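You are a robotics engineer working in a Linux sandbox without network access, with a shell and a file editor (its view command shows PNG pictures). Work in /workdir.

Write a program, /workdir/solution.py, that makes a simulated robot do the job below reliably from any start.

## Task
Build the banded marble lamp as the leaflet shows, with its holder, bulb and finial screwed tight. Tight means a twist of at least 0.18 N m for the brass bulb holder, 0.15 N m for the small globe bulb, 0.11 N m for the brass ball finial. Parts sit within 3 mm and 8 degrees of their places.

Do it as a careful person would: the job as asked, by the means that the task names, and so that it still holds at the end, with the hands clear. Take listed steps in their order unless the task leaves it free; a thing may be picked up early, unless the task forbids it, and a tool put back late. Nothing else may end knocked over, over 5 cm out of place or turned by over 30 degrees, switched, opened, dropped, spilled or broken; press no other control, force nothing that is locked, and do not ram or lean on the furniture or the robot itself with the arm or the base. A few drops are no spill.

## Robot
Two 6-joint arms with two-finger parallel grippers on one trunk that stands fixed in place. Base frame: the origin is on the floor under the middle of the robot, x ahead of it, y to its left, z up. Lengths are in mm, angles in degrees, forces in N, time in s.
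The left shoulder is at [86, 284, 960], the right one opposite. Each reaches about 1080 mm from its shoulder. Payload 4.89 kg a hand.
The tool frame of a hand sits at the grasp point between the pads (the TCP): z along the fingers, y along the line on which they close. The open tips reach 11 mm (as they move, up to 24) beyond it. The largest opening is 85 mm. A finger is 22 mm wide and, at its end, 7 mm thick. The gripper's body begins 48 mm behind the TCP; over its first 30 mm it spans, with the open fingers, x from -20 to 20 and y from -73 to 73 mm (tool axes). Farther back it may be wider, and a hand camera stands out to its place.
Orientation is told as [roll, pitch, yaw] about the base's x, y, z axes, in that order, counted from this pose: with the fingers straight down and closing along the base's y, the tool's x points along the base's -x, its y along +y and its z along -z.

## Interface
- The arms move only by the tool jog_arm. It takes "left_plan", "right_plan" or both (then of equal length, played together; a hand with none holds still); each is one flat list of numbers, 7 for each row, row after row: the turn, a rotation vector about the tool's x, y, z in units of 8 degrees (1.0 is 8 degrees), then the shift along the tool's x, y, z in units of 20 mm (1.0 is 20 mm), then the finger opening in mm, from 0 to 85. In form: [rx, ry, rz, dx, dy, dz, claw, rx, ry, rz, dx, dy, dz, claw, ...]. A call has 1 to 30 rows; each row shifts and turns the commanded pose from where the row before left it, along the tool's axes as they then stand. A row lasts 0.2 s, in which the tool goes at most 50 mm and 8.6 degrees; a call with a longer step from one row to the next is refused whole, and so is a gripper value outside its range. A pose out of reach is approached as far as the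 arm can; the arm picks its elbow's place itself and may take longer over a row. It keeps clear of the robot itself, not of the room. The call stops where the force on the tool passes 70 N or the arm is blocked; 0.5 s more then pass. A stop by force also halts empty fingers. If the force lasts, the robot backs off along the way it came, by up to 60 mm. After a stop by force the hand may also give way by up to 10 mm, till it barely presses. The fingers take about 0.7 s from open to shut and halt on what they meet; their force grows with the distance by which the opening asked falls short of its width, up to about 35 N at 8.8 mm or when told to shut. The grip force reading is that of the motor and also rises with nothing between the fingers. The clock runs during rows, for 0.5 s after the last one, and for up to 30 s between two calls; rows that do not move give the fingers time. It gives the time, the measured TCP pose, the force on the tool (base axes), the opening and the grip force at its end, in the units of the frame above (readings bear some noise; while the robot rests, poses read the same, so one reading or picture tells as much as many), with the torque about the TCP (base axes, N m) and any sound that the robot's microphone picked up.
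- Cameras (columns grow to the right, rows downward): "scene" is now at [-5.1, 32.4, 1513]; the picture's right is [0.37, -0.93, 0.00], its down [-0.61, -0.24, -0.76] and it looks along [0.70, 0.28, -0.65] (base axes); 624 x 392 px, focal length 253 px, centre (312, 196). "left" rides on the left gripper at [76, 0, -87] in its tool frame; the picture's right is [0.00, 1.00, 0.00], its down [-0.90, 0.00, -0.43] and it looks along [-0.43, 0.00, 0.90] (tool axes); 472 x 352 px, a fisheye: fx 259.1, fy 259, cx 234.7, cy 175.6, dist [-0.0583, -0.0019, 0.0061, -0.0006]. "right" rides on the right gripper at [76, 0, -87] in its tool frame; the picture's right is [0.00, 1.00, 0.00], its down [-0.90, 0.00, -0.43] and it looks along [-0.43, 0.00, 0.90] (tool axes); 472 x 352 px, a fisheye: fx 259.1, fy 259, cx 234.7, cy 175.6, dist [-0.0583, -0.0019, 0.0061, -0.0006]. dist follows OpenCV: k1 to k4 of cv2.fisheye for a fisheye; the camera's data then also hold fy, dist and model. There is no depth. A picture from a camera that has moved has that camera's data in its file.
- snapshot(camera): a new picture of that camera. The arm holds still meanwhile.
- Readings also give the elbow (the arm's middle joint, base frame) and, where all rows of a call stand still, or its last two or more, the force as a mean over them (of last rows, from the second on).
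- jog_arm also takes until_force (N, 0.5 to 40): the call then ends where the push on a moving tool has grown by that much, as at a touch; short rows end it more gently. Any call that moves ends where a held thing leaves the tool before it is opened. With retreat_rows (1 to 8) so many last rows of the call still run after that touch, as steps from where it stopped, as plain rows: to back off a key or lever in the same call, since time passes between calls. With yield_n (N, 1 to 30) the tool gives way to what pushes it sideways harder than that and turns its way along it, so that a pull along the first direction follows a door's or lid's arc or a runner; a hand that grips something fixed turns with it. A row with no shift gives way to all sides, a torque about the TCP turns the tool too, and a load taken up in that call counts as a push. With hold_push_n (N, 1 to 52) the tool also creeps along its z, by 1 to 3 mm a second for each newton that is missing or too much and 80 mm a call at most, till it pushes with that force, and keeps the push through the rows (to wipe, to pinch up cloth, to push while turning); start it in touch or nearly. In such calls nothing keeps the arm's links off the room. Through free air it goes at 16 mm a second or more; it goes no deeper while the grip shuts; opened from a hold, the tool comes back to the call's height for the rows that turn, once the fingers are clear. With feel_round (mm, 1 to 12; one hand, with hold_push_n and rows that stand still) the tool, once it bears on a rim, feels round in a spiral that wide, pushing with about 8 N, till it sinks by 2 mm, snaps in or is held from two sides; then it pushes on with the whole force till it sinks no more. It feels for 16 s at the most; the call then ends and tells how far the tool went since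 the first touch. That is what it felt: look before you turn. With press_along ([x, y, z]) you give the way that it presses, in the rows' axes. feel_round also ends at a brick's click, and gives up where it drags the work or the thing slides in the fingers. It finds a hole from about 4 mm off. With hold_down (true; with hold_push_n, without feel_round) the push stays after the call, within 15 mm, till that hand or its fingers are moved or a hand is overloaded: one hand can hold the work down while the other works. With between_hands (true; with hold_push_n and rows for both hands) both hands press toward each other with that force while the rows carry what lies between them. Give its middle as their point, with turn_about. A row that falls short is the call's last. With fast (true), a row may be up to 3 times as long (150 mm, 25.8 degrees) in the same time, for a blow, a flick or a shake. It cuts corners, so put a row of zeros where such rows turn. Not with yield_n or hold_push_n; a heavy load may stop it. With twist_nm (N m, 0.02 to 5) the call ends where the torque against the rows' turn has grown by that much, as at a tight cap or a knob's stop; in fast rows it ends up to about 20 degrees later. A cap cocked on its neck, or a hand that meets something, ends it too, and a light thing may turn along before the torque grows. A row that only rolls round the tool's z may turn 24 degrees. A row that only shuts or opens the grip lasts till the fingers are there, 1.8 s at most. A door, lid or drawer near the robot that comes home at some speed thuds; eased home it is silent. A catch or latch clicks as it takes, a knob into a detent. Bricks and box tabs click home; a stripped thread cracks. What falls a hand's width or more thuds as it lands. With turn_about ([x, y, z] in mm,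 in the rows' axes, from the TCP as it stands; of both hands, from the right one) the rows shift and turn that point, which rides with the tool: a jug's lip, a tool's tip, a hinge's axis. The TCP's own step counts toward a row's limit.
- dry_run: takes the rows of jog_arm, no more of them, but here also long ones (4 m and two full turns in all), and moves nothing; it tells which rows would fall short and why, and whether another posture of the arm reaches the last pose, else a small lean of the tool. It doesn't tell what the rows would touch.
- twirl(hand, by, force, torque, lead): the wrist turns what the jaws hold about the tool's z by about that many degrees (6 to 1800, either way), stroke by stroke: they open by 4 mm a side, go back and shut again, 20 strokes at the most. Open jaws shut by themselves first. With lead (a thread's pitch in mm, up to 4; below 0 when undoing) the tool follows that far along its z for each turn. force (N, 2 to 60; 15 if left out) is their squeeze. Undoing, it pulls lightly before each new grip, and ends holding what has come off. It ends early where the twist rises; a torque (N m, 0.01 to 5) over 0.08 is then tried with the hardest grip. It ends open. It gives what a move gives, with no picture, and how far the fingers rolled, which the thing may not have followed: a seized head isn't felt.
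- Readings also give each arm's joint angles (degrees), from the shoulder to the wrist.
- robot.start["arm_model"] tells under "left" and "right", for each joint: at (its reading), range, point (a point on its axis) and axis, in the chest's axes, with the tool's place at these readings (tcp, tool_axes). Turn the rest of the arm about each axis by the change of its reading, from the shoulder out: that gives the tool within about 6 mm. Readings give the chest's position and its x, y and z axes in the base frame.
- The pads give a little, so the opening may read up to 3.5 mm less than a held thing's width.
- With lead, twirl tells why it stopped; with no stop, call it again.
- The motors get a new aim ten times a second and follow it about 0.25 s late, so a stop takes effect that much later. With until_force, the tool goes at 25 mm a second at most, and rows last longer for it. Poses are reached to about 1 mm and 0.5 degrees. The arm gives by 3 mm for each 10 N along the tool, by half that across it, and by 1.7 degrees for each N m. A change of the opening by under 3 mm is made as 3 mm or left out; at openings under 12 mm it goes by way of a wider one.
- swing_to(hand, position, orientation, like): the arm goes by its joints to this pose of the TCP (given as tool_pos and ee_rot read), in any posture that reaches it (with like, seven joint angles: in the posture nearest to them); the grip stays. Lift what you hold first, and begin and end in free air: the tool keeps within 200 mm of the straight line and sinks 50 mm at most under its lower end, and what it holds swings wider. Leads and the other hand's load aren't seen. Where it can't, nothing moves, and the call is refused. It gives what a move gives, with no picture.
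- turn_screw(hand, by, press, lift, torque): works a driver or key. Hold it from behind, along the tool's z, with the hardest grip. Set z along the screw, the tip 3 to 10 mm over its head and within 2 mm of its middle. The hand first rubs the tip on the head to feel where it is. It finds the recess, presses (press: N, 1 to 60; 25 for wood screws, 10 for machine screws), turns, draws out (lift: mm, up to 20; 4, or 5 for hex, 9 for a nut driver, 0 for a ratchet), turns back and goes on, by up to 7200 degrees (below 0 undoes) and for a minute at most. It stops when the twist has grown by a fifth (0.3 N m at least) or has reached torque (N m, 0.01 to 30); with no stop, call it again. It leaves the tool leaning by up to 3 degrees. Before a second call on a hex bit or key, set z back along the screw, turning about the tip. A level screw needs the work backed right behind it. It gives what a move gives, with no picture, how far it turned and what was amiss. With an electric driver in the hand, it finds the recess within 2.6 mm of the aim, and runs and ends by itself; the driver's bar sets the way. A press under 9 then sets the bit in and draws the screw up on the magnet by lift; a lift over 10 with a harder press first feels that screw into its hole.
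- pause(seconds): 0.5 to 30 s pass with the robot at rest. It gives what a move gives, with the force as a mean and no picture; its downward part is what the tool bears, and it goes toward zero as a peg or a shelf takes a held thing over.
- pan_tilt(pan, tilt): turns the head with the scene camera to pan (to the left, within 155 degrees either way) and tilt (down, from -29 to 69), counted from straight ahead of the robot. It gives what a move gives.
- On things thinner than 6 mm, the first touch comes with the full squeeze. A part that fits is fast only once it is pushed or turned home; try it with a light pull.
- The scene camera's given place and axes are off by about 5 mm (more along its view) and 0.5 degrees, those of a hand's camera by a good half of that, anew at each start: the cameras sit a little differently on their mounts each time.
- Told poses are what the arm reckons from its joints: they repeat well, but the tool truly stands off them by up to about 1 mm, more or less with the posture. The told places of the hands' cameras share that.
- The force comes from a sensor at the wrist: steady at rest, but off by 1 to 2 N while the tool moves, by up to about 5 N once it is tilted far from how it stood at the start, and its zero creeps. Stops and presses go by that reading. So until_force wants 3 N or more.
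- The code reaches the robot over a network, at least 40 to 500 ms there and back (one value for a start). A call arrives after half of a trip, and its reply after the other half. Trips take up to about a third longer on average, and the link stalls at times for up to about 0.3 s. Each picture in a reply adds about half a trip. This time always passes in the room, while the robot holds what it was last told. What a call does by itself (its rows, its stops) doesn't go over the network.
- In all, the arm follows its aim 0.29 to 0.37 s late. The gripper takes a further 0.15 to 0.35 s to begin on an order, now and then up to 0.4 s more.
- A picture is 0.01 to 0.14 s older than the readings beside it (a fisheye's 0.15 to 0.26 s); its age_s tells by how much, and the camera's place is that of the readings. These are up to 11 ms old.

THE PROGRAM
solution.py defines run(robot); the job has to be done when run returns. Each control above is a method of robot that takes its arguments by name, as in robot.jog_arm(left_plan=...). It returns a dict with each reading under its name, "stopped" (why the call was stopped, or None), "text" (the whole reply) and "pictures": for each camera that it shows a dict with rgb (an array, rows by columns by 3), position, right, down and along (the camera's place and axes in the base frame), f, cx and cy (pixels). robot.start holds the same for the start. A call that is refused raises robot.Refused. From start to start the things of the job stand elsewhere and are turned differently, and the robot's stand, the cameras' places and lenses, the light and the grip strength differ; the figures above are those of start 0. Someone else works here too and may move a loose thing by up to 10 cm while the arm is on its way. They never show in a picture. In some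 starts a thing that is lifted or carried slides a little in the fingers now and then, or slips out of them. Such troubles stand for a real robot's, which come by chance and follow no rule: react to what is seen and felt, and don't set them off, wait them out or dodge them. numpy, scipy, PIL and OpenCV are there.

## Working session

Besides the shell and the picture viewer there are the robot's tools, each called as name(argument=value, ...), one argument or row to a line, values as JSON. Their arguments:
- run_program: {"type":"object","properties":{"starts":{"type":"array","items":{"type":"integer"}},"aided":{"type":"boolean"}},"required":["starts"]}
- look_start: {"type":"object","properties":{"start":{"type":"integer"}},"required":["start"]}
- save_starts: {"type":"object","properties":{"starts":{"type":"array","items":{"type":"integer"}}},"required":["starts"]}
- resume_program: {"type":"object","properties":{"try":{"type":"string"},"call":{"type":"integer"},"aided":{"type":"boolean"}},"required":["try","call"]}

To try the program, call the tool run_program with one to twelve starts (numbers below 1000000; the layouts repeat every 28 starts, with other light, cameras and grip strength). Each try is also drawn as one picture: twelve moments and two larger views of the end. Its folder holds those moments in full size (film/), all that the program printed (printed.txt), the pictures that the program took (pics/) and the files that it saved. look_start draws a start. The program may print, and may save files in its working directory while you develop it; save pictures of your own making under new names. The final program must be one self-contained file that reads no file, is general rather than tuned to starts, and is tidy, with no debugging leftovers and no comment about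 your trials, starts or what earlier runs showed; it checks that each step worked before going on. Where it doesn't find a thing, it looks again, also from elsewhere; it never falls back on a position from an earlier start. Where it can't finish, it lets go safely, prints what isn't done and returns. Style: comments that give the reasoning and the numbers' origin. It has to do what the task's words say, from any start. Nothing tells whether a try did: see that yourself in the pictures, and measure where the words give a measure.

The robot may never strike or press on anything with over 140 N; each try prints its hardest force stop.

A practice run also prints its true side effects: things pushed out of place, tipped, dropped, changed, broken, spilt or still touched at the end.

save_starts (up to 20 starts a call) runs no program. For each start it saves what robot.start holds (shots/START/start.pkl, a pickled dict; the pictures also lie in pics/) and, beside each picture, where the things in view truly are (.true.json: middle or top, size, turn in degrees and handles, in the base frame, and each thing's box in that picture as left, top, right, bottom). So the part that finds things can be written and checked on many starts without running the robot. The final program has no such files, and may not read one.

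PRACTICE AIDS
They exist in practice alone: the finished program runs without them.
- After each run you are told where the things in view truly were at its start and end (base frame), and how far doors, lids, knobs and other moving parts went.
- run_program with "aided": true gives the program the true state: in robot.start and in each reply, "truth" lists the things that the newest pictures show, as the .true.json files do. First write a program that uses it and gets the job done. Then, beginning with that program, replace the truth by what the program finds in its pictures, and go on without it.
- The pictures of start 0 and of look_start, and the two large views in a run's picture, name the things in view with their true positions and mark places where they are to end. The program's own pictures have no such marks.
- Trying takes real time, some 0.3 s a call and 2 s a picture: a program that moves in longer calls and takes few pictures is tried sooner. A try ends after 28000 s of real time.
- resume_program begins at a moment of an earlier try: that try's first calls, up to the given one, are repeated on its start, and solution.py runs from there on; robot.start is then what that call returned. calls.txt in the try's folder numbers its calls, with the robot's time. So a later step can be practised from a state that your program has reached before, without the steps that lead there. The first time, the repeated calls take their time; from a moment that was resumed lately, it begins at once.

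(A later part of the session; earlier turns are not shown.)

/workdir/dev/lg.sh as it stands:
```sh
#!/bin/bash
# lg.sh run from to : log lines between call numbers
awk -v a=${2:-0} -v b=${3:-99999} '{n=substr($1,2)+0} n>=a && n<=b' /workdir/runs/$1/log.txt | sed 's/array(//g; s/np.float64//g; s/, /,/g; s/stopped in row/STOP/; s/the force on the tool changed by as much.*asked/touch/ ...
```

```bash
cd /workdir/src; cat 70_plan.py 60_arm.py
```

```text
# ======================================================================================
# Choosing grips, and regrips where one grip cannot both pick a part up and fit it
# ======================================================================================

FIXED = ('leaflet', 'peg board', 'stand')  # these are to stay where they are
LEAN = 90 / 7  # grips are tried in steps of this about the line on which the fingers close
HOVER = 55.0  # height of the last look over a grip: the fingertips then clear all small parts


class Thread:
    """needed is the task's twist. More is asked, but well under what makes the fingers slip or the foot spin."""

    def __init__(self, pitch, needed, asked):
        self.pitch, self.needed, self.asked = pitch, needed, asked


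class Step:
    """One picture of the leaflet. Heights are those of the part's underside over the foot's.

    seat: where it ends; meets: where it first touches its partner; rests: where it lies on its
    thread, unscrewed; clears: from where on it can move sideways. leans: the usable grips, best
    first. aside: how far it is held back so that the camera sees the partner past it. taps: where
    rubbing would drag the partner along, the hole is searched for by taps this far round the aim.
    """

    def __init__(self, kind, seat, meets, leans, yaws, aside=0.0, clears=None, rests=None, thread=None, taps=None):
        self.kind, self.seat, self.meets, self.leans, self.yaws, self.aside = kind, seat, meets, leans, yaws, aside
        self.rests, self.thread, self.taps = seat if rests is None else rests, thread, taps
        # The heights from which the robot looks: when it arrives, and last before the part meets its partner.
        self.halts = [height + 18 for height in (clears, meets) if height]
        self.turns = thread and 360 * (self.rests - seat) / thread.pitch
        self.on_rod = seat < SHOULDER and meets == ROD_TOP
        # A part is home once it is nearer its rest than the last ledge that could hold it up. Far down
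        # the square rod nothing can, and a part that seems higher has only slid in the fingers.
        self.home = self.rests + (min(20.0, (SHOULDER - seat) / 3) if self.on_rod else min(5.0, (meets - self.rests) / 2))

    def goals(self, base):
        return [base @ pose(self.seat * UP, turn(UP, yaw)) for yaw in self.yaws]

    def stand_off(self, seated, height):
        """The tool's pose for a look before fitting, from its pose with the part seated."""
        return shifted(seated, (height - self.seat) * UP - self.aside * unit(seated[:3, 0] * [1, 1, 0]))


SQUARE, ROUND = range(0, 360, 90), range(0, 360, 30)
# On the rod the hand leans by 39 degrees or more: the rod then passes the palm, and the camera
# looks straight down on the part. For the lowest block it leans more, to keep the camera off the rod.
STEPS = [
    Step('short block', 26, ROD_TOP, (3, 4), SQUARE, 50),
    Step('band', 58, ROD_TOP, (3, 4), SQUARE, 42),
    Step('thin block', 64, ROD_TOP, (3, 4), SQUARE, 42),
    Step('band', 76, ROD_TOP, (3, 4), SQUARE, 42),
    Step('thin block', 82, ROD_TOP, (3, 4), SQUARE, 42),
    Step('band', 94, ROD_TOP, (3, 4, 2), SQUARE, 42),
    Step('tall block', 100, ROD_TOP, (3, 4, 2), SQUARE, 55),
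    Step('saddle', 144, ROD_TOP, (0, 1, 2, -1), SQUARE, 50, taps=1.0),
    Step('holder', 150, ROD_TOP, (0,), ROUND, 25, rests=157.5, thread=Thread(1.5, 0.18, 0.27)),
    # The bulb's twist passes through the holder, so that it draws that up once more.
    Step('bulb', 168, 190, (0,), ROUND, 25, rests=178.5, thread=Thread(3.0, 0.15, 0.33)),
    Step('harp', 150, 168, (0, 1, -1), (0, 180), clears=249),
    Step('shade', 166, 181, (0, 1, -1, 2), range(30, 390, 60), clears=280, taps=2.0),
    Step('finial', 268.5, 280, (0,), ROUND, 25, rests=275, thread=Thread(1.0, 0.11, 0.19), taps=2.0),
]

HARP = STEPS[-3]

# The bulb and the harp do not stand by themselves; the stand holds them upright, at these places on it.
# In its spare cup the bulb waits while the hand changes to a grip from above.
STOWING = {
    'bulb': (Step('bulb', STAND_SEAT, 30, (-3, 4, 3, -4, 5, -2, 2), ROUND), CUP_X),
    'harp': (Step('harp', STAND_SEAT, 30, (3, 4, -3, -4), (0, 180)), SOCKET_X),
}

# Where each part is pinched: the height on its axis, and its width there.
PINCH = {'foot': (125, 12), 'short block': (26, 48), 'band': (3, 43), 'thin block': (6, 40), 'tall block': (33, 52),
         'saddle': (3, 32), 'holder': (30, 30), 'bulb': (GLOBE, 45), 'finial': (KNOB, 27), 'harp': (110, 21), 'shade': (99, 4)}
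SLEEVES = np.array([(x, 0, SLEEVE_TOP - 6) for x in (-SLEEVE_X, SLEEVE_X)])


def pinches(kind, up):
    """Where a part is held for fitting: points, closing directions and widths. All is in the part's frame."""
    centre, width = PINCH[kind][0] * UP, PINCH[kind][1]
    if kind == 'shade':  # by its wall, clear of the spokes
        return [(centre + SHADE_RADIUS * heading(a), heading(a), width) for a in range(0, 360, 20) if a % 120]
    if kind == 'harp':  # off square, so that the camera sees both legs; lying, by its stud
        return [(centre, heading(a), width) for a in (65, 115)] if abs(up[2]) > 0.8 else [((HARP_TOP - 2) * UP, X, 6)]
    if kind in ('holder', 'bulb', 'finial'):
        if abs(up[2]) > 0.8:
            return [(centre, heading(a), width) for a in range(0, 180, 30)]
        return [(20 * UP if kind == 'holder' else centre, unit(cross(up, UP)), width)]
    if kind == 'saddle':  # by its plate, or by a sleeve in such a way that its weight cannot swing it
        return [(centre, Y, width)] + [(sleeve, X, 12) for sleeve in SLEEVES if up[2] > 0.6]
    return [(centre, direction, width) for direction in (X, Y)]


def spare_pinches(kind, up):
    """More places, good only for fetching a part from where it is hard to get at."""
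    shape, lying = SHAPES[kind], abs(up[2]) < 0.6
    if kind == 'saddle' and lying:  # by the faces of its plate
        return [(np.array([0, 10 * np.sign(up[1]), SADDLE_PLATE / 2]), UP, SADDLE_PLATE)]
    if kind == 'saddle' and up[2] > 0:
        return [(sleeve, Y, 12) for sleeve in SLEEVES]
    if kind == 'shade':  # less deep, so that the hand can lean farther
        return [(centre + 9 * UP, direction, width) for centre, direction, width in pinches(kind, up)]
    if lying and kind not in ('foot', 'harp'):  # from end to end
        along = unit(UP - up[2] * up)
        low, high = np.sort(shape.corners @ along)[[0, -1]]
        return [(shape.middle + ((low + high) / 2 - shape.middle @ along) * along, along, high - low)]
    return []


def opening_for(width):
    """7 mm to spare on each side; under 12 mm the fingers would go by way of a wider opening."""
    return min(85.0, max(width + 14, 24))


class Grip:
    def __init__(self, G, lean, width, shut=None):
        self.G, self.width = G, width  # G: the tool's pose in the part's frame
        self.lean = lean  # in steps from the part's axis; None for a grip that serves no fitting
        self.shut = shut or self  # the grip that results, where shutting the fingers tips the part
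        self.opening = opening_for(width) + 12 * bool(shut)


def on_peg(thing):
    return thing.kind == 'band' and abs(thing.T[2, 3] - TABLE - PEG_SEAT) < 3


def grips(thing):
    up = tuple(thing.T[2, :3].round(3))
    found = grips_for(thing.kind, up, on_peg(thing))
    if on_peg(thing):  # the deep grips that a peg allows cannot lay a band on the bench for the other hand
        return found + [Grip(grip.G, None, grip.width) for grip in grips_for(thing.kind, up, False)]
    if thing.kind == 'shade' and up[2] > 0.9:
        return found + [tipping(grip, tilt) for grip in found if grip.lean == 0 for tilt in (20, 30, 40)]
    return found


def tipping(grip, tilt):
    """Leaning across the shade's near wall, the hand reaches 80 mm farther; the light shade follows the pads."""
    pinch = place(grip.G, (fingertip(grip.width) - 10) * UP)
    return Grip(turned(grip.G, turn(unit(cross(UP, pinch)), tilt), pinch), None, grip.width, grip)


@functools.lru_cache(64)
def grips_for(kind, up, raised):
    """Grips from above the bench, each as deep as the part's underside allows."""
    shape, up, found = SHAPES[kind], unit(up), []
    # A plate that leans on something is gripped above its own underside, whatever is beneath it.
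    normal = np.sign(up[2]) * UP if abs(up[2]) > 0.75 else up
    across = np.arange(0, 45, 0.5)
    for spare, (centre, line_of_closing, width) in ([(False, pinch) for pinch in pinches(kind, up)]
                                                    + [(True, pinch) for pinch in spare_pinches(kind, up)]):
        # The pads stay above the bench, and above whatever of the part would be in their way when it stands.
        floors = [(normal, (shape.corners @ normal).min() + 1.5), (UP, 1.5)]
        if raised:  # there is room below
            floors = [(UP, -3.0)] * 2
        elif kind == 'harp' and width < 10:
            floors[1] = UP, HARP_HUB[1] + 1.5
        elif kind == 'saddle' and width == 12:
            floors[1] = UP, SADDLE_PLATE + 2
        tip = fingertip(width)
        pad = np.array([(x, 0, tip - z) for x in (-PAD_HALF, 0, PAD_HALF) for z in (0, 8, 18, PAD_LENGTH)])
        for axis, lean in itertools.product((line_of_closing, -line_of_closing), range(-13, 15)):
            down = unit(axis * (axis @ up) - up) if abs(axis[2]) > 0.5 else -UP
            R = turn(axis, lean * LEAN) @ np.column_stack([cross(axis, down), axis, down])
            if abs(axis @ up) > 0.6 or R[:, 2] @ up > -0.42:
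                continue
            G = pose(centre - (tip - 10) * R[:, 2], R)
            for direction, floor in floors[:2 if R[2, 2] < -0.42 else 1]:
                G = shifted(G, max(0, floor - (place(G, pad) @ direction).min()) * direction)
            widest = width
            if kind in ('short block', 'tall block') and not spare:  # tapered: the widest place under the pad counts
                inside = shape.distance((place(G, pad)[:, None] + across[:, None] * axis).reshape(-1, 3)) < 0
                widest = 2 * across[inside.reshape(len(pad), -1).any(0)].max(initial=0)
            found.append(Grip(G, None if spare else lean, widest))
    return found


def hover_over(T):
    """Above a gripping pose, along the pads."""
    return shifted(T, HOVER * unit(UP - T[2, 1] * T[:3, 1]))


def but(things, *left_out):
    return [thing for thing in things if thing not in left_out]


def can_grip(side, thing, grip, others, margin=2.5):
    """Whether the open hand gets to a part and away again, there where the part lies."""
    T = thing.T @ grip.G
    if joints(side, hover_over(T)) is None or not free(side, T, grip.opening, others + [thing], 0.5):
        return False
    if grip.shut is not grip and load_gap(Thing(thing.kind, T @ inverse(grip.shut.G)), others) < margin:
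        return False
    # What a part rests on is as well known as the part itself, and needs no margin.
    near = [other for other in others if overlap(thing, other) < (-12 if (thing.kind, other.kind) == ('band', 'peg board') else -2)]
    return all(free(side, pose_, grip.opening, near, margin) for pose_ in [T] + between(T, hover_over(T), 28))


def in_line(thing, other, within):
    return np.linalg.norm((thing.T - other.T)[:2, 3]) < within


def lifts_off(thing, others):
    """Whether nothing lies on the part. What it is threaded onto does not count."""
    others = [other for other in others if other.kind not in FIXED and not (in_line(thing, other, 5) and other.T[2, 3] < thing.T[2, 3])]
    return all(overlap(Thing(thing.kind, shifted(thing.T, lift * UP)), other) < 2.5 for other in others for lift in (6, 12, 20))


class Planner:
    """Plans for one part among the other things. A plan is a list of (side, grip, where it is put)."""

    def __init__(self, others, bench, step=None, base=None, away=(), shunned=(), later=None, reserve=0):
        self.others, self.bench, self.step, self.base = others, bench, step, base
        self.later = others if later is None else later  # the other things by the time that the part is fitted
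        self.shunned = shunned  # poses of the tool at which something went wrong
        self.reserve = reserve  # degrees that every joint keeps in hand, beyond the usual slack
        # Points, and how far from them things had better be put down.
        self.away = list(away) + [(T[:3, 3], 60) for T in shunned]
        self.fittings, self.last_spots = {}, None

    def qualms(self, T):
        """A cost for trying again what has gone wrong at this pose or just over it."""
        return 4 * sum(np.allclose(T[:3, 3], S[:3, 3], atol=HOVER + 10) and askew(T, S) < 10 for S in self.shunned)

    def picks(self, thing, leans=None):
        """Reachable grips with their cost, cheapest first; clearance is checked when they are drawn."""
        options = []
        for grip in grips(thing):
            for side in SIDES if leans is None or grip.lean in leans else ():
                T = thing.T @ grip.G
                q = joints(side, T)
                if q is not None and joints(side, hover_over(T), -self.reserve / 3) is not None:
                    # With the camera under the hand, or the hand very flat, there is little to see by.
                    awkward = int(T[2, 0] < -0.1) + int(T[2, 2] > -0.6) + 1.5 * (grip.lean is None) + askew(grip.G, grip.shut.G) / 10
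                    shallow = 2 * (thing.kind == 'saddle' and grip.width > 12)  # the pads get only 4 mm of its plate
                    options.append((strain(q) + awkward + shallow + self.qualms(T), side, grip))
        return sorted(options, key=lambda option: option[0])

    def fitting(self, side, grip):
        """The best of the part's equivalent goals for this grip, with its cost."""
        key = side, grip.G.round(1).tobytes()
        if key not in self.fittings:
            step, options = self.step, []
            for goal in step.goals(self.base):
                T = goal @ grip.G
                poses = [T, backed(T), shifted(T, (step.halts[0] - step.seat) * UP), step.stand_off(T, step.halts[0])]
                angles = [joints(side, pose_, -self.reserve) for pose_ in poses]
                if all(q is not None for q in angles):
                    # Twirling needs room for the roll to go either way.
                    roll = abs(angles[0][5]) / 60 if step.yaws is ROUND else 0
                    options.append((max(map(strain, angles)) + roll + self.qualms(poses[-1]), goal, poses))
            self.fittings[key] = next(((cost, goal) for cost, goal, poses in sorted(options, key=lambda o: o[0])
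                                       if all(free(side, T, grip.opening, self.later, 0.5) for T in poses)), None)
        return self.fittings[key]

    def direct(self, thing):
        best = np.inf, None
        for cost, side, grip in self.picks(thing, self.step.leans):
            cost += 0.7 * self.step.leans.index(grip.lean)
            if cost < best[0] and can_grip(side, thing, grip, self.later) and self.fitting(side, grip):
                more, goal = self.fitting(side, grip)
                best = min(best, (cost + more, [(side, grip, goal)]), key=lambda option: option[0])
        return best[1]

    def spots(self, thing):
        """Open places on the bench, those within easy reach of both arms first."""
        room = room_map(self.bench, self.others + self.later)
        cells = np.argwhere(room[::4, ::4] > min(thing.shape.radius, SHADE_RADIUS) + 18) * 4
        places = np.column_stack([GRID_LOW + CELL * cells, np.zeros(len(cells))])
        reach = np.sort([np.linalg.norm((places - shoulder(side))[:, :2], axis=1) for side in SIDES], axis=0)
        worth = np.minimum(room[tuple(cells.T)], 120) - np.maximum(reach[0] - 800, 0) - 0.25 * np.maximum(reach[1] - 840, 0)
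        for point, distance in self.away:
            worth -= 3 * np.maximum(distance - np.linalg.norm((places - point)[:, :2], axis=1), 0)
        found = []
        while len(found) < 16 and worth.max(initial=-np.inf) > -300:
            found.append(places[worth.argmax()])
            worth[np.linalg.norm(places - found[-1], axis=1) < 70] = -np.inf
        return found

    def usable_picks(self, thing):
        usable = [(cost, side, grip) for cost, side, grip in self.picks(thing) if can_grip(side, thing, grip, self.others)]
        return [(cost, side, grip) for cost, side, grip in usable if grip.shut is grip] or usable  # tipping comes last

    def placings(self, kind, picks, ups, spots):
        """For each spot, a way to put the part there by one of the picks, with one of the given sides up."""
        for up in ups:
            rest, options = Rest(kind, up, 360).T, []
            for cost, side, grip in picks:
                tool = rest @ grip.shut.G
                if abs(tool[2, 1]) < 0.3 and tool[2, 2] < -0.42 and bench_gap(tool, grip.opening) > 0.5:
                    options.append((cost + 2 * (1 + tool[2, 2]) + (tool[2, 0] < -0.1), side, grip))
            options.sort(key=lambda option: option[0])
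            options = [option for side in SIDES for option in [option for option in options if option[1] == side][:4]]
            options.sort(key=lambda option: option[0])
            for spot in spots:
                for off, (_, side, grip) in itertools.product((0, 45, -45, 90, -90, 135, -135, 180), options):
                    yaw = bearing(spot - shoulder(side)) + off + 20 - bearing(cross(UP, (rest @ grip.shut.G)[:3, 1]))
                    there = Thing(kind, shifted(turned(rest, turn(UP, yaw), np.zeros(3)), spot))
                    T = there.T @ grip.shut.G
                    if joints(side, backed(T)) is not None and not self.qualms(T) and can_grip(side, there, grip.shut, self.others, 8):
                        yield side, grip, there
                        break

    def pushes(self, thing):
        """Ways to push a part to where it can be gripped: the side, and the shut hand's first and last pose."""
        edge, ends = room_map(self.bench, []), []
        squeeze = min(load_gap(thing, self.others), 0) - 1.5  # it may touch, or seem to cut into, what it lies against
        for way in map(heading, range(0, 360, 15)):
            for far in range(15, 125, 15):
                there = Thing(thing.kind, shifted(thing.T, far * way))
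                gap, from_edge = load_gap(there, self.others), edge[cell_on_grid(there.middle)]
                if gap < squeeze or from_edge < min(thing.shape.radius + 10, edge[cell_on_grid(thing.middle)] + far / 3):
                    break
                if far > 15 and gap > 10 and any(can_grip(side, there, grip, self.others, 6) for _, side, grip in self.picks(there)):
                    ends.append((far, way))
                    break
        lowest = max(thing.clearance, 0) + 2.5
        hands = [turn(heading(toward), lean) @ hand_down(yaw) for lean in (0, 25, 50) for toward in range(0, 360 if lean else 1, 45)
                 for yaw in range(0, 360, 45)]
        # A push beside the middle turns the part, but may be all that there is room for.
        for aside, (far, way) in itertools.product((0, 8, -8), sorted(ends, key=lambda end: end[0])):
            for R, side in itertools.product(hands, SIDES):
                T = pose(thing.middle + aside * cross(UP, way) - fingertip(0) * R[:, 2], R)
                T = shifted(T, (lowest - bench_gap(T, 0)) * UP)
                behind = between(T, shifted(T, -110 * way), 5) if joints(side, T) is not None else ()
                for first in itertools.islice((T for T in behind if hand_gap(T, 0, [thing]) > 5), 1):
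                    last = shifted(first, (far + 6) * way)
                    if (not self.qualms(first) and all(free(side, T, 0, self.others, 2) for T in [first] + between(first, last, 25))
                            and all(free(side, backed(T), 0, self.others, 6) for T in (first, last))):
                        yield side, first, last

    def plan(self, thing, regrips):
        if not regrips:
            return self.direct(thing)
        picks = self.usable_picks(thing)
        if picks and self.last_spots is None:
            # The last regrip is worth trying only where the upright part can then be had for fitting.
            self.last_spots = list(itertools.islice((spot for spot in self.spots(thing) if thing.kind in STOWING
                                                     or self.direct(Thing(thing.kind, pose(spot + TABLE * UP)))), 6))
        if picks and self.last_spots:
            ups, spots = (ways_up(thing), self.spots(thing)[:6]) if regrips > 1 else (ways_up(thing)[:1], self.last_spots)
            for side, grip, there in self.placings(thing.kind, picks, ups, spots):
                rest = self.plan(there, regrips - 1)
                if rest:
                    return [(side, grip, there.T)] + rest
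        return None


def ways_up(thing):
    """The sides of a part that can be up when it is put down: upright first, then on the way to that."""
    upright = [] if thing.kind in STOWING else [UP]
    if thing.kind not in ON_ITS_SIDE:
        return upright
    yaws = [bearing(thing.T[2, :3])] if thing.kind in ROUND_PARTS else {'saddle': (0, 180), 'harp': (90, 270)}.get(thing.kind, SQUARE)
    return upright + [tipped(ON_ITS_SIDE[thing.kind], heading(yaw)) for yaw in yaws]


def room_map(bench, things):
    """For each cell, the distance to the nearest thing or to the bench's edge."""
    bare = bench.copy()
    for thing in things:
        cv2.fillConvexPoly(bare, footprint(thing), 0)
    return CELL * cv2.distanceTransform(bare, cv2.DIST_L2, 5)


# ======================================================================================
# Moving the arms
# ======================================================================================

class Trouble(Exception):
    """Something did not go as planned; the robot takes stock and tries the step anew."""

    def __init__(self, message, *doubted):
        super().__init__(message)
        for thing in doubted:  # it will be searched for afresh
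            thing.doubted = True


class Link:
    """The robot's controls and its latest readings."""

    def __init__(self, robot):
        self.robot, self.reading = robot, robot.start

    def call(self, control, **arguments):
        try:
            self.reading = getattr(self.robot, control)(**arguments)
        except self.robot.Refused as refusal:
            raise Trouble(f'{control} was refused: {refusal}') from None
        for remark in self.reading:
            if 'leant on' in remark:
                raise Trouble(remark)
        return self.reading['stopped']


ROW_SHIFT, ROW_TURN = 48.0, 8.3  # just under a row's limits
TOUCH = 5.0  # N: clear of the force sensor's 1 to 2 N of error while moving


class Arm:
    def __init__(self, link, side):
        self.link, self.side, self.mount = link, side, Mount()
        self.opening = min(85.0, self.width)  # as asked
        self.held, self.in_hand = None, None  # the carried thing, and its pose in the tool frame
        self.source = None  # how that thing lay before

    @property
    def tool(self):
        reading = self.link.reading
        return pose(reading[self.side + '_tool_pos'], hand_down(*reading[self.side + '_ee_rot'][::-1]))

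    @property
    def width(self):
        return self.link.reading[self.side + '_grip_width']

    @property
    def empty(self):
        """Whether the fingers have shut on nothing. On the thinnest part, the shade's curved wall, they read 4 mm."""
        return self.width < 1.2 or 'left the tool' in (self.link.reading.get('stopped') or '')

    @property
    def spine(self):
        return spine_of(self.side, np.delete(self.link.reading[self.side + '_joint angles'], 2))

    def play(self, rows, **options):
        """Run rows of [turn in degrees, shift in mm]; returns why they were stopped, if they were."""
        for first in range(0, len(rows), 30):
            plan = [float(v) for row in rows[first:first + 30] for v in (*row[:3] / 8, *row[3:] / 20, self.opening)]
            stopped = self.link.call('jog_arm', **{self.side + '_plan': plan}, **options)
            if self.held is not None:
                self.held.T = self.tool @ self.in_hand
                if self.empty:
                    raise Trouble(f'the {self.held.kind} has slipped out')
            if stopped:
                return stopped
        return None

    def rows(self, poses, step, degrees):
        """Rows through the poses, from where the tool is measured to be."""
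        rows, at = [], self.tool
        for goal in poses:
            for T in between(at, goal, step, degrees):
                change, at = inverse(at) @ T, T
                rows.append(np.r_[turn_vector(change[:3, :3]), change[:3, 3]])
        return rows

    def follow(self, poses, step=ROW_SHIFT, rest=1):
        """Move through free air; rest is the number of still rows at the end, for the arm to settle."""
        stopped = self.play(self.rows(poses, step, ROW_TURN) + [np.zeros(6)] * rest)
        if stopped:
            raise Trouble(f'the {self.side} arm was stopped: {stopped}')

    def feel(self, T, force=TOUCH, step=5.0):
        """Move straight and slowly till something is touched; returns how far short of T it ended."""
        way = unit(T[:3, 3] - self.tool[:3, 3])
        stopped = self.play(self.rows([T], step, 2.0), until_force=force)
        if stopped and 'as much as was asked' not in stopped:
            raise Trouble(f'the {self.side} arm was stopped: {stopped}')
        return (T[:3, 3] - self.tool[:3, 3]) @ way

    def feel_round(self, push=8.0):
        """Search in a spiral with the held part, pressing straight down, till it sinks."""
        self.play([np.zeros(6)] * 3, hold_push_n=push, feel_round=3, press_along=list(-self.tool[2, :3]))

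    def fingers(self, opening):
        self.opening = opening
        self.play([np.zeros(6)] * 3)

    def twirl(self, by, torque, pitch):
        """Returns how far the fingers rolled, and why they stopped early."""
        stopped = self.link.call('twirl', hand=self.side, by=int(by), force=15, torque=torque, lead=float(np.sign(by) * pitch))
        self.opening = min(85.0, self.width)
        return abs(self.link.reading.get('fingers rolled', 0)), stopped

    def look(self):
        picture = self.link.robot.snapshot(camera=self.side)['pictures'][self.side]
        return View(picture, self.side, self.tool, self.width, self.mount)
```

```bash
cd /workdir/dev; ./lg.sh 030_start77 20 60 260; echo; ./lg.sh 030_start76 345 445 200; cat lk.py
```

```text
[20 50s]     look
[21 55s]     jog_a r 17  [790.3,-59.8,1039.6] [0.1,-12.2,-80.0] F [0.2,0.9,1.9] T [-0.07,0.05,-0.01] w 85.2  
[22 55s]     look
[23 59s]     jog_a r 16  [679.8,-200.3,1040.1] [0.1,-0.1,0.1] F [0.3,0.2,1.0] T [-0.04,0.05,0.01] w 85.2  
[24 59s]     look
[25 63s]     jog_a r 10  [860.2,-230.1,1039.1] [0.2,-7.9,0.2] F [0.8,0.0,0.2] T [-0.01,0.13,0.02] w 85.2  
[26 63s]     look
[27 67s]     jog_a r 15  [790.1,-279.6,1040.1] [0.0,0.1,79.9] F [-0.1,0.4,0.3] T [-0.06,0.0,0.01] w 85.2  
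[28 67s]     look
[28 67s] SURVEY missing [] [('leaflet',(0.7)),('peg board',(0.76)),('stand',(0.63)),('foot',(0.75)),('shade',(0.7)),('harp',(0.62)),('thin block',(0.81)),('thin block',(0.79)),('short block',(0.76)),('saddle',(0.74)),('holder',(0.68)),('finial',(0.66)),('band'
[28 67s] CKPT 0  cpu 24
[29 98s]     jog_a r 16  [499.9,-500.1,1099.8] [0.1,0.1,0.0] F [0.3,0.6,0.4] T [-0.08,0.08,0.0] w 85.2  
[30 104s]     jog_a l 26  [789.2,159.8,825.0] [-0.1,-0.2,90.1] F [-0.1,-0.3,1.0] T [0.03,-0.02,0.01] w 85.2  
[31 104s]     look
[32 112s]     jog_a l 30  [766.3,165.5,821.9] [13.2,-15.3,-61.7] F [0.1,-0.5,1.1] T [0.06,0.05,0.05] w 85.2  
[33 113s]     jog_a l 1  [766.3,165.5,822.0] [13.2,-15.3,-61.7] F [0.2,-0.4,0.9] T [0.05,0.06,0.05] w 85.2  
[34 113s]     look
[34 113s]   confirm holder 1 moved [0.2 0.7 0. ] [-0.  -0.   0.5] sup 0.68  
[34 113s] PICK holder right lean None w 39.999999999959996 [788.8 158.3 754.7]
[35 124s]     jog_a l 25  [500.4,499.5,1102.3] [0.1,0.1,-0.1] F [-0.5,-0.3,0.6] T [0.04,-0.08,-0.01] w 85.2  
[36 131s]     jog_a r 30  [790.5,152.0,842.8] [0.2,25.7,-98.4] F [2.4,-1.0,-1.0] T [0.19,0.35,0.15] w 54.0  
[37 133s]     jog_a r 3  [790.5,151.9,823.4] [0.2,25.7,-98.4] F [2.1,-1.5,-0.8] T [0.24,0.32,0.16] w 54.4  
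[38 133s]     look
[38 133s]   confirm holder 1 moved [-0.9  0.  -0. ] [ 0.  0. -1.] sup 0.76  
[39 136s]     jog_a r 8 {'until_force': 5.0} [786.6,152.4,786.2] [0.2,25.7,-98.9] F [1.2,-1.7,-1.3] T [0.28,0.2,0.11] w 54.0  
[40 138s]     jog_a r 4 {'until_force': 5.0} [786.9,152.5,767.6] [-0.4,25.4,-99.6] F [1.7,-1.1,-0.6] T [0.19,0.25,0.14] w 54.0  
[41 140s]     jog_a r 3  [787.0,152.5,767.6] [-0.2,25.5,-99.5] F [1.6,-1.2,-0.3] T [0.18,0.27,0.13] w 40.0  
[42 142s]     jog_a r 5 {'until_force': 9} [787.2,152.5,789.1] [-0.2,25.5,-99.5] F [1.6,-1.1,-2.2] T [0.24,0.23,0.11] w 40.0  
[43 144s]     jog_a r 4  [787.3,152.4,822.7] [-0.2,25.5,-99.5] F [2.0,-1.8,-2.2] T [0.31,0.28,0.13] w 40.0  
[43 144s] PUT [ 719.7 -272.9  753.9] [1. 0. 0.]
[44 150s]     jog_a r 27  [726.0,-293.5,819.7] [-0.1,25.8,-149.1] F [1.4,-1.8,-1.7] T [0.28,0.19,0.16] w 40.0  
[45 150s]     look
[45 150s]   held moved [1.  0.6 5.6] [ 0. -0.  0.] sup 0.62 0.77 
[46 154s]     jog_a r 4 {'until_force': 5.0} [724.6,-292.8,771.7] [-0.1,25.9,-149.1] F [2.5,-1.7,-1.4] T [0.25,0.34,0.18] w 40.0  
[47 155s]     jog_a r 7 {'until_force': 5.0} [724.7,-293.5,767.5] [-0.1,25.9,-149.1] F [2.1,-1.6,0.3] T [0.27,0.25,0.18] w 40.0 STOP 4 (right hand): touch
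[48 155s]     look
[48 155s]   held moved [-0.  -0.  -0.2] [0. 0. 0.] sup 0.7 0.7 
[48 155s] TROUBLE the holder did not meet the bench where it should
[48 155s] CKPT 0  cpu 33
[49 159s]     jog_a r 9 {'until_force': 25} [724.3,-293.5,812.3] [-0.1,25.8,-149.1] F [2.2,-2.3,-1.8] T [0.34,0.29,0.19] w 40.0  
[49 159s] TROUBLE there is no place for the holder
[49 159s] CKPT 0  cpu 33
[49 159s] TROUBLE there is no place for the holder
[49 159s] CKPT 0  cpu 33
[49 159s] TROUBLE there is no place for the holder
[49 159s] CKPT 0  cpu 33
[49 159s] TROUBLE there is no place for the holder
[49 159s] CKPT 0  cpu 33
[49 159s] TROUBLE there is no place for the holder
[49 159s] CKPT 0  cpu 33
[49 159s] TROUBLE there is no place for the holder
[49 159s] CKPT 0  cpu 33
[49 159s] TROUBLE there is no place for the holder
[49 159s] CKPT 0  cpu 33
[49 159s] TROUBLE there is no place for the holder
[50 162s]     jog_a r 15 {'until_force': 5.0} [724.5,-293.6,767.8] [-0.1,25.9,-149.1] F [2.5,-2.1,0.1] T [0.33,0.29,0.21] w 40.0 STOP 12 (right hand): touch
[51 164s]     jog_a r 3  [724.4,-293.6,767.8] [-0.1,25.9,-149.1] F [1.9,-2.4,-0.6] T [0.34,0.27,0.2] w 53.5  
[52 167s]     jog_a r 9 {'until_force': 25} [724.4,-293.7,812.3] [-0.1,25.9,-149.1] F [2.6,-1.8,-1.5] T [0.29,0.32,0.16] w 53.5  
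[53 174s]     jog_a r 30  [501.1,-499.4,1101.5] [-0.3,0.2,0.2] F [0.7,-0.3,0.9] T [0.05,0.09,-0.02] w 53.5  
[54 176s]     jog_a r 3  [501.3,-499.4,1101.4] [-0.3,0.3,0.1] F [0.5,-0.4,0.7] T [0.06,0.06,-0.01] w 53.5  

[345 930s]     jog_a l 20 {'until_force': 5.0} [788.3,148.6,841.5] [-0.2,38.4,-90.9] F [1.3,2.0,-0.8] T [-0.04,0.07,0.13] w 42.8 STOP 20 (left hand): touch
[345 930s]   reached 77.8 of 76
[346 932s]     jog_a l 3  [788.2,148.7,841.6] [-0.3,38.4,-91.0] F [1.3,2.0,-1.3] T [-0.06,0.09,0.11] w 57.2  
[347 934s]     jog_a l 6  [787.9,113.7,884.7] [-0.3,38.4,-91.0] F [0.9,2.9,-2.1] T [-0.1,0.03,0.1] w 57.2  
[348 934s]     look
[348 934s]   confirm foot 5 moved [-0.3 -0.2  0. ] [-0.  -0.   0.1] sup 0.76  
[348 934s] CKPT 5  cpu 108
[348 934s] PICK thin block left lean 3 w 40 [886.9 688.5 746. ]
[349 941s]     jog_a l 30  [882.6,681.8,821.5] [0.0,38.7,-100.5] F [0.1,2.0,-1.2] T [-0.09,-0.07,-0.01] w 54.4  
[350 942s]     jog_a l 1  [882.6,681.8,821.6] [0.1,38.7,-100.5] F [0.0,2.3,-1.4] T [-0.1,-0.09,-0.04] w 54.4  
[351 942s]     look
[351 942s]   confirm thin block 1 moved [ 0.1 -0.8  0. ] [ 0. -0.  0.] sup 0.94  
[352 945s]     jog_a l 8 {'until_force': 5.0} [885.4,679.2,784.3] [0.1,38.7,-100.5] F [1.0,2.4,-1.7] T [-0.09,0.01,0.05] w 54.4  
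[353 947s]     jog_a l 4 {'until_force': 5.0} [885.3,680.4,766.9] [-0.6,38.5,-101.3] F [0.7,2.6,-1.3] T [-0.13,-0.02,0.01] w 54.4  
[354 949s]     jog_a l 3  [885.3,680.2,767.0] [-0.2,38.2,-101.1] F [0.5,3.0,1.0] T [-0.14,-0.05,0.04] w 40.0  
[355 951s]     jog_a l 5 {'until_force': 9} [885.2,679.8,788.7] [-0.4,38.2,-101.2] F [0.8,2.3,-2.2] T [-0.1,0.01,0.01] w 40.0  
[356 953s]     jog_a l 4  [885.1,680.2,821.7] [-0.4,38.2,-101.2] F [0.7,2.4,-2.5] T [-0.06,-0.03,0.01] w 40.0  
[356 953s] MATE thin block
[357 959s]     jog_a l 30  [789.3,105.2,947.3] [0.2,38.8,-89.8] F [1.3,2.5,-2.2] T [-0.09,0.07,0.12] w 40.0  
[358 959s]     look
[358 959s]   held moved [0.3 0.1 0.7] [-0.2 -0.  -0. ] sup 0.68 0.71 
[358 959s]   confirm foot 5 moved [ 0.2  0.7 -0. ] [-0.  -0.   0.4] sup 0.72  
[359 961s]     jog_a l 4  [789.7,149.0,946.4] [0.3,38.8,-89.8] F [0.9,1.7,-1.4] T [-0.09,0.01,0.09] w 40.0  
[360 963s]     jog_a l 2  [788.2,150.2,937.9] [-0.4,38.7,-90.2] F [0.8,1.9,-2.0] T [-0.04,0.02,0.08] w 40.0  
[361 964s]     jog_a l 2  [788.5,148.6,932.8] [0.3,38.8,-89.3] F [0.9,2.2,-1.9] T [-0.09,0.02,0.09] w 40.0  
[362 968s]     jog_a l 19 {'until_force': 5.0} [789.1,148.7,848.7] [0.2,38.7,-89.3] F [1.2,1.8,-0.6] T [-0.12,0.06,0.12] w 40.0 STOP 19 (left hand): touch
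[362 968s]   reached 82.6 of 82
[363 970s]     jog_a l 3  [789.0,148.7,848.8] [0.3,38.7,-89.3] F [1.1,1.9,-1.1] T [-0.1,0.04,0.12] w 54.0  
[364 972s]     jog_a l 6  [788.5,114.6,892.0] [0.2,38.7,-89.3] F [1.6,2.1,-2.3] T [-0.01,0.11,0.13] w 54.0  
[365 972s]     look
[365 972s]   confirm foot 6 moved [-0.2 -0.6 -0. ] [-0.  -0.  -0.3] sup 0.69  
[365 972s] CKPT 6  cpu 108
[365 972s] PICK band left lean 3 w 43 [747.1 496.2 761. ]
[366 980s]     jog_a l 30  [766.5,291.3,961.5] [3.5,-10.0,36.8] F [0.1,1.8,-1.3] T [-0.22,-0.05,-0.01] w 57.2  
[367 986s]     jog_a l 30  [741.3,497.0,961.4] [-0.1,38.3,169.9] F [-0.7,2.3,-1.2] T [-0.24,-0.21,-0.18] w 57.2  
[368 989s]     jog_a l 9  [740.5,497.4,833.8] [-0.1,38.3,169.9] F [-0.9,3.0,-0.8] T [-0.34,-0.19,-0.25] w 57.2  
[369 989s]     look
[369 989s]   confirm band 1 moved [ 0.1 -0.2  0. ] [-0.  -0.  -0.2] sup 0.89  
[370 992s]     jog_a l 8 {'until_force': 5.0} [739.4,497.5,798.3] [0.4,38.9,170.2] F [-0.9,2.7,-0.8] T [-0.28,-0.19,-0.19] w 57.2  
[371 993s]     jog_a l 4 {'until_force': 5.0} [739.6,497.2,779.4] [-0.3,38.8,170.2] F [-1.0,3.0,-0.8] T [-0.33,-0.21,-0.22] w 57.2  
[372 995s]     jog_a l 3  [739.5,497.1,779.5] [-0.1,38.5,170.4] F [-0.9,2.9,-1.0] T [-0.35,-0.2,-0.2] w 42.8  
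[373 997s]     jog_a l 5 {'until_force': 9} [739.3,497.0,801.2] [-0.1,38.5,170.4] F [-0.9,3.1,-2.5] T [-0.35,-0.26,-0.26] w 42.8  
[374 998s]     jog_a l 4  [739.8,497.0,834.0] [-0.1,38.5,170.4] F [-1.1,2.9,-2.6] T [-0.34,-0.29,-0.25] w 42.8  
[374 998s] MATE band
[375 1005s]     jog_a l 30  [758.6,345.1,977.1] [-12.1,-5.6,75.6] F [0.0,2.4,-1.7] T [-0.34,-0.01,-0.05] w 42.8  
[376 1012s]     jog_a l 30  [785.0,127.6,977.8] [9.6,33.5,-71.5] F [0.6,2.2,-2.2] T [-0.14,0.06,0.08] w 42.8  
[377 1015s]     jog_a l 8  [788.1,106.3,942.1] [0.1,38.7,-90.2] F [0.7,2.2,-1.9] T [-0.11,0.0,0.08] w 42.8  
[378 1015s]     look
[378 1015s]   held moved [-0.1  0.   1. ] [0. 0. 0.] sup 0.66 0.68 
[378 1015s]   confirm foot 6 moved [ 0.6  0.2 -0. ] [-0.  -0.  -0.2] sup 0.73  
[379 1017s]     jog_a l 4  [788.7,148.9,941.0] [0.0,38.7,-90.2] F [0.8,1.7,-2.3] T [-0.03,-0.01,0.07] w 42.8  
[380 1018s]     jog_a l 2  [789.6,149.0,931.8] [0.1,38.2,-90.6] F [1.1,2.2,-2.1] T [-0.11,0.06,0.1] w 42.8  
[381 1019s]     jog_a l 2  [789.0,147.8,927.8] [0.1,38.7,-90.2] F [0.8,2.1,-1.7] T [-0.13,0.01,0.07] w 42.8  
[382 1023s]     jog_a l 17 {'until_force': 5.0} [789.1,148.0,856.1] [0.2,38.7,-90.1] F [0.5,2.2,0.1] T [-0.1,0.04,0.14] w 42.8 STOP 17 (left hand): touch
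[382 1023s]   reached 95.7 of 94
[383 1025s]     jog_a l 3  [789.1,148.0,856.1] [0.1,38.7,-90.1] F [1.3,1.9,-0.6] T [-0.14,0.08,0.13] w 57.2  
[384 1027s]     jog_a l 6  [789.0,113.6,898.6] [0.1,38.7,-90.1] F [0.8,2.4,-1.2] T [-0.14,0.03,0.06] w 57.2  
[385 1027s]     look
[385 1027s]   confirm foot 7 moved [-0.4  0.1  0. ] [ 0.  -0.   0.3] sup 0.7  
[385 1027s] CKPT 7  cpu 110
[385 1027s] PICK tall block left lean 4 w 51.0 [854.9 607.5 762. ]
[386 1035s]     jog_a l 30  [815.1,333.9,968.5] [-0.6,-12.3,37.1] F [-0.4,1.4,-0.9] T [-0.19,-0.13,-0.03] w 65.2  
[387 1042s]     jog_a l 30  [845.8,598.9,968.8] [-4.7,49.7,167.5] F [-1.0,2.4,-1.1] T [-0.18,-0.24,-0.23] w 65.2  
[388 1045s]     jog_a l 11  [846.5,608.0,835.1] [0.2,51.3,174.3] F [-1.5,3.2,-0.8] T [-0.26,-0.26,-0.34] w 65.2  
[389 1045s]     look
[389 1045s]   confirm tall block 1 moved [ 0.6 -0.9  0. ] [ 0.  -0.  -0.1] sup 0.96  
[390 1048s]     jog_a l 8 {'until_force': 5.0} [846.4,607.7,798.6] [0.2,51.3,174.3] F [-1.8,3.3,-0.9] T [-0.27,-0.31,-0.35] w 65.2  
[391 1049s]     jog_a l 4 {'until_force': 5.0} [847.6,607.4,779.6] [0.0,51.7,173.6] F [-1.4,2.9,-1.1] T [-0.23,-0.26,-0.31] w 65.2  
[392 1052s]     jog_a l 3  [847.6,607.5,779.6] [-0.1,51.7,173.5] F [-1.5,2.7,-1.3] T [-0.22,-0.3,-0.3] w 51.7  
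[393 1054s]     jog_a l 5 {'until_force': 9} [847.9,607.4,801.3] [-0.2,51.7,173.5] F [-1.7,3.2,-4.4] T [-0.28,-0.42,-0.33] w 51.7  
[394 1055s]     jog_a l 4  [847.7,607.2,833.8] [-0.2,51.7,173.5] F [-1.7,2.7,-3.8] T [-0.22,-0.34,-0.27] w 51.7  
[394 1055s] MATE tall block
[395 1060s]     jog_a l 17  [789.8,218.9,960.1] [0.3,51.1,90.5] F [-0.2,1.9,-3.3] T [-0.28,-0.04,0.07] w 51.7  
[396 1060s]     look
[396 1060s]   held moved [-0.  -0.4  2.3] [-1.2  0.   0.1] sup 0.68 0.95 
[396 1060s] TROUBLE the foot is not seen where it was
[396 1060s]   confirm foot 7 moved [0. 0. 0.] [0. 0. 0.] sup 0  
[396 1060s] CKPT 7  cpu 111
[396 1060s] PUT [900. 310. 740.] [0. 0. 1.]
[397 1064s]     jog_a l 14  [893.7,313.1,833.1] [0.3,50.3,147.6] F [-1.4,2.4,-3.3] T [-0.26,-0.24,-0.11] w 51.7  
[398 1064s]     look
[398 1064s]   held moved [-0.1 -0.  -0.5] [-0.   0.   0.1] sup 0.93 0.95 
[399 1068s]     jog_a l 4 {'until_force': 5.0} [894.0,314.8,787.8] [-0.1,50.6,147.3] F [-1.3,2.1,-2.5] T [-0.17,-0.13,-0.1] w 51.7  
[400 1070s]     jog_a l 7 {'until_force': 5.0} [893.8,314.9,778.6] [-0.4,50.5,147.0] F [-1.2,2.8,-2.7] T [-0.31,-0.2,-0.19] w 51.7 STOP 5 (left hand): touch
[401 1071s]     jog_a l 3  [893.8,315.0,778.6] [-0.4,50.5,147.0] F [-1.5,2.8,-0.9] T [-0.31,-0.25,-0.16] w 66.1  
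[402 1073s]     jog_a l 6  [893.6,314.8,833.7] [0.0,50.3,147.4] F [-1.1,2.7,-1.8] T [-0.33,-0.3,-0.17] w 66.1  
[403 1073s]     look
[403 1073s]   confirm tall block 1 moved [0.6 0.6 0. ] [-0.  -0.  -0.2] sup 0.96  
[404 1081s]     jog_a l 30  [699.8,658.2,1041.0] [-0.1,-0.1,0.2] F [0.1,1.2,-0.6] T [-0.17,-0.04,0.04] w 66.1  
[405 1082s]     jog_a l 3  [699.8,658.6,1041.0] [0.0,-0.1,0.3] F [0.2,1.2,-0.8] T [-0.17,-0.03,0.03] w 66.1  
[406 1084s]     jog_a l 3  [699.8,658.6,1041.0] [0.0,-0.1,0.3] F [0.1,1.4,-0.8] T [-0.2,-0.04,0.04] w 84.8  
[407 1084s]     look
[408 1088s]     jog_a l 13  [800.1,619.6,1040.1] [0.0,-10.0,-70.3] F [-0.2,1.5,-0.2] T [-0.23,-0.04,0.0] w 84.8  
[409 1088s]     look
[410 1092s]     jog_a l 16  [870.3,420.3,1038.8] [0.2,-7.7,0.0] F [-0.6,2.4,-1.0] T [-0.33,-0.12,0.0] w 84.8  
[411 1092s]     look
[412 1095s]     jog_a l 10  [699.8,400.3,1039.5] [0.1,-0.3,0.0] F [0.8,1.4,-0.6] T [-0.19,0.06,0.03] w 84.8  
[413 1095s]     look
[414 1099s]     jog_a l 17  [789.9,299.6,1039.8] [0.2,-4.9,90.0] F [0.6,1.5,-0.7] T [-0.22,0.06,0.05] w 84.8  
[415 1099s]     look
[416 1106s]     jog_a l 28  [820.2,169.9,1040.4] [0.0,-10.3,-9.9] F [-0.3,2.3,-0.5] T [-0.34,-0.06,-0.04] w 84.8  
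[417 1106s]     look
[418 1109s]     jog_a l 9  [679.4,150.5,1040.8] [-0.1,0.1,-0.2] F [0.8,1.6,-0.7] T [-0.21,0.08,0.02] w 84.8  
[419 1109s]     look
[420 1113s]     jog_a l 17  [499.4,498.8,1100.7] [0.2,0.1,0.3] F [0.5,1.3,-0.5] T [-0.19,0.02,0.03] w 84.8  
[421 1119s]     jog_a r 23  [680.1,59.3,1039.5] [0.0,-0.1,0.1] F [0.2,-0.3,-0.4] T [0.05,0.0,0.03] w 85.1  
[422 1119s]     look
[423 1122s]     jog_a r 10  [830.2,-30.5,1040.1] [0.0,-17.9,14.8] F [0.1,-0.4,0.1] T [0.06,-0.01,0.05] w 85.1  
[424 1122s]     look
[425 1126s]     jog_a r 17  [789.2,-59.8,1039.5] [0.1,-11.7,-79.8] F [0.5,-0.1,0.1] T [0.05,0.06,0.02] w 85.1  
[426 1126s]     look
[427 1130s]     jog_a r 16  [679.5,-199.6,1040.9] [-0.3,-0.1,-0.3] F [0.5,0.5,0.0] T [-0.06,0.03,0.0] w 85.1  
[428 1130s]     look
[429 1134s]     jog_a r 10  [860.2,-230.1,1039.7] [0.2,-7.7,0.0] F [-0.1,-0.8,-0.2] T [0.12,-0.05,0.04] w 85.1  
[430 1134s]     look
[431 1138s]     jog_a r 15  [789.9,-279.9,1039.8] [-0.1,0.1,80.1] F [0.5,0.1,-0.5] T [0.01,0.04,0.03] w 85.1  
[432 1138s]     look
[432 1138s] SURVEY missing [] [('foot',(0.67)),('short block',(0.7)),('band',(0.63)),('thin block',(0.79)),('band',(0.74)),('thin block',(0.8)),('band',(0.64)),('leaflet',(0.77)),('peg board',(0.83)),
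[432 1138s] CKPT 7  cpu 123
[432 1138s] PICK tall block left lean 4 w 51.0 [900.6 311.6 762. ]
[433 1151s]     jog_a r 16  [500.0,-499.3,1100.1] [0.0,0.2,0.1] F [0.5,-0.1,0.0] T [0.05,0.03,0.03] w 85.1  
[434 1159s]     jog_a l 30  [893.2,315.7,852.2] [-0.3,51.3,146.7] F [-1.2,3.6,0.2] T [-0.27,-0.12,-0.22] w 64.8  
[435 1160s]     jog_a l 3  [893.0,315.6,835.4] [-0.3,51.3,146.7] F [-1.2,2.8,-0.2] T [-0.24,-0.15,-0.18] w 64.8  
[436 1160s]     look
[436 1160s]   confirm tall block 1 moved [ 0.2 -1.1  0. ] [-0.  -0.   0.2] sup 0.96  
[437 1163s]     jog_a l 8 {'until_force': 5.0} [893.1,314.9,798.0] [0.3,51.6,147.7] F [-1.7,2.6,-0.3] T [-0.21,-0.23,-0.12] w 64.8  
[438 1164s]     jog_a l 4 {'until_force': 5.0} [893.8,315.1,779.9] [0.3,51.6,147.7] F [-1.6,2.9,0.1] T [-0.22,-0.15,-0.15] w 64.8  
[439 1166s]     jog_a l 3  [893.8,315.2,779.8] [0.4,51.6,147.7] F [-1.4,3.4,-0.2] T [-0.27,-0.17,-0.2] w 51.7  
[440 1168s]     jog_a l 5 {'until_force': 9} [893.9,314.9,801.3] [0.4,51.6,147.8] F [-1.6,3.5,-3.4] T [-0.35,-0.28,-0.22] w 51.7  
[441 1170s]     jog_a l 4  [894.2,315.0,833.9] [0.4,51.6,147.8] F [-1.2,3.2,-3.0] T [-0.29,-0.18,-0.22] w 51.7  
[441 1170s] MATE tall block
[442 1174s]     jog_a l 15  [789.0,219.2,961.0] [0.4,51.2,90.3] F [-0.8,2.2,-2.3] T [-0.17,-0.12,0.14] w 51.7  
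[443 1174s]     look
[443 1174s]   held moved [ 0.  -0.3  0.2] [-0.6 -0.  -0. ] sup 0.94 0.95 
[443 1174s] TROUBLE the foot is not seen where it was
[443 1174s]   confirm foot 7 moved [0. 0. 0.] [0. 0. 0.] sup 0  
[443 1174s] CKPT 7  cpu 124
[443 1174s] PUT [900. 310. 740.] [0. 0. 1.]
[444 1178s]     jog_a l 14  [893.1,314.7,835.1] [-0.3,51.0,147.5] F [-1.8,3.1,-2.4] T [-0.27,-0.18,-0.15] w 51.7  
[445 1178s]     look
[445 1178s]   held moved [-0.2  0.  -0.2] [0.1 0.2 0.1] sup 0.95 0.96 
"""lk.py run n1 n2 ... [-k zoom] [-b kind:radius] [-raw]: overlays of logged looks"""
from dv import *
def looks_of(run):
    f=open(glob.glob(f'/workdir/runs/{run}*/looks.pkl')[0] if '_' not in run else f'/workdir/runs/{run}/looks.pkl','rb');o=[]
    while True:
        try:o.append(pickle.load(f))
        except EOFError:return o
def view_of(L):
    m=Mount();m.correct(L['arms'][L['side']][0])
    return View(dict(L['cam'],rgb=cv2.imdecode(L['jpg'],1)),L['side'],L['tool'],L['opening'],m)
def things_of(L): return [Thing(d['kind'],d['T'],d['level']) for d in L['things']]
if __name__=='__main__':
    a=sys.argv[1:];k=1;box=None;raw='-raw' in a;a=[x for x in a if x!='-raw'];cols=None
    if '-k' in a:i=a.index('-k');k=float(a[i+1]);del a[i:i+2]
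    if '-c' in a:i=a.index('-c');cols=int(a[i+1]);del a[i:i+2]
    if '-b' in a:i=a.index('-b');box=a[i+1].split(':');del a[i:i+2]
    ims=[]
    for x in a:
        if '_' in x: LL={L['n']:L for L in looks_of(x)};r=x;continue
        L=LL[int(x)];v=view_of(L);TH=things_of(L);b=None
        if box:
            c=place(v.tool,[0,0,15]) if box[0]=='tcp' else min([t.middle for t in TH if t.kind.startswith(box[0])],key=lambda p:np.linalg.norm(p-v.tool[:3,3]))
            b=(c,float(box[1]))
        ims.append(label(overlay(v,[] if raw else TH,k,b),f'{r[-7:]} {x}'))
    grid(ims,cols or max(1,min(len(ims),int(1900/ims[0].shape[1]))))
```

```bash
cd /workdir/dev; python3 lk.py 030_start76 378 396 443 -k 1.3; cp /tmp/m.png /tmp/m1.png; python3 lk.py 030_start77 38 45 48 -k 1.3
```

```text
(no output)
```

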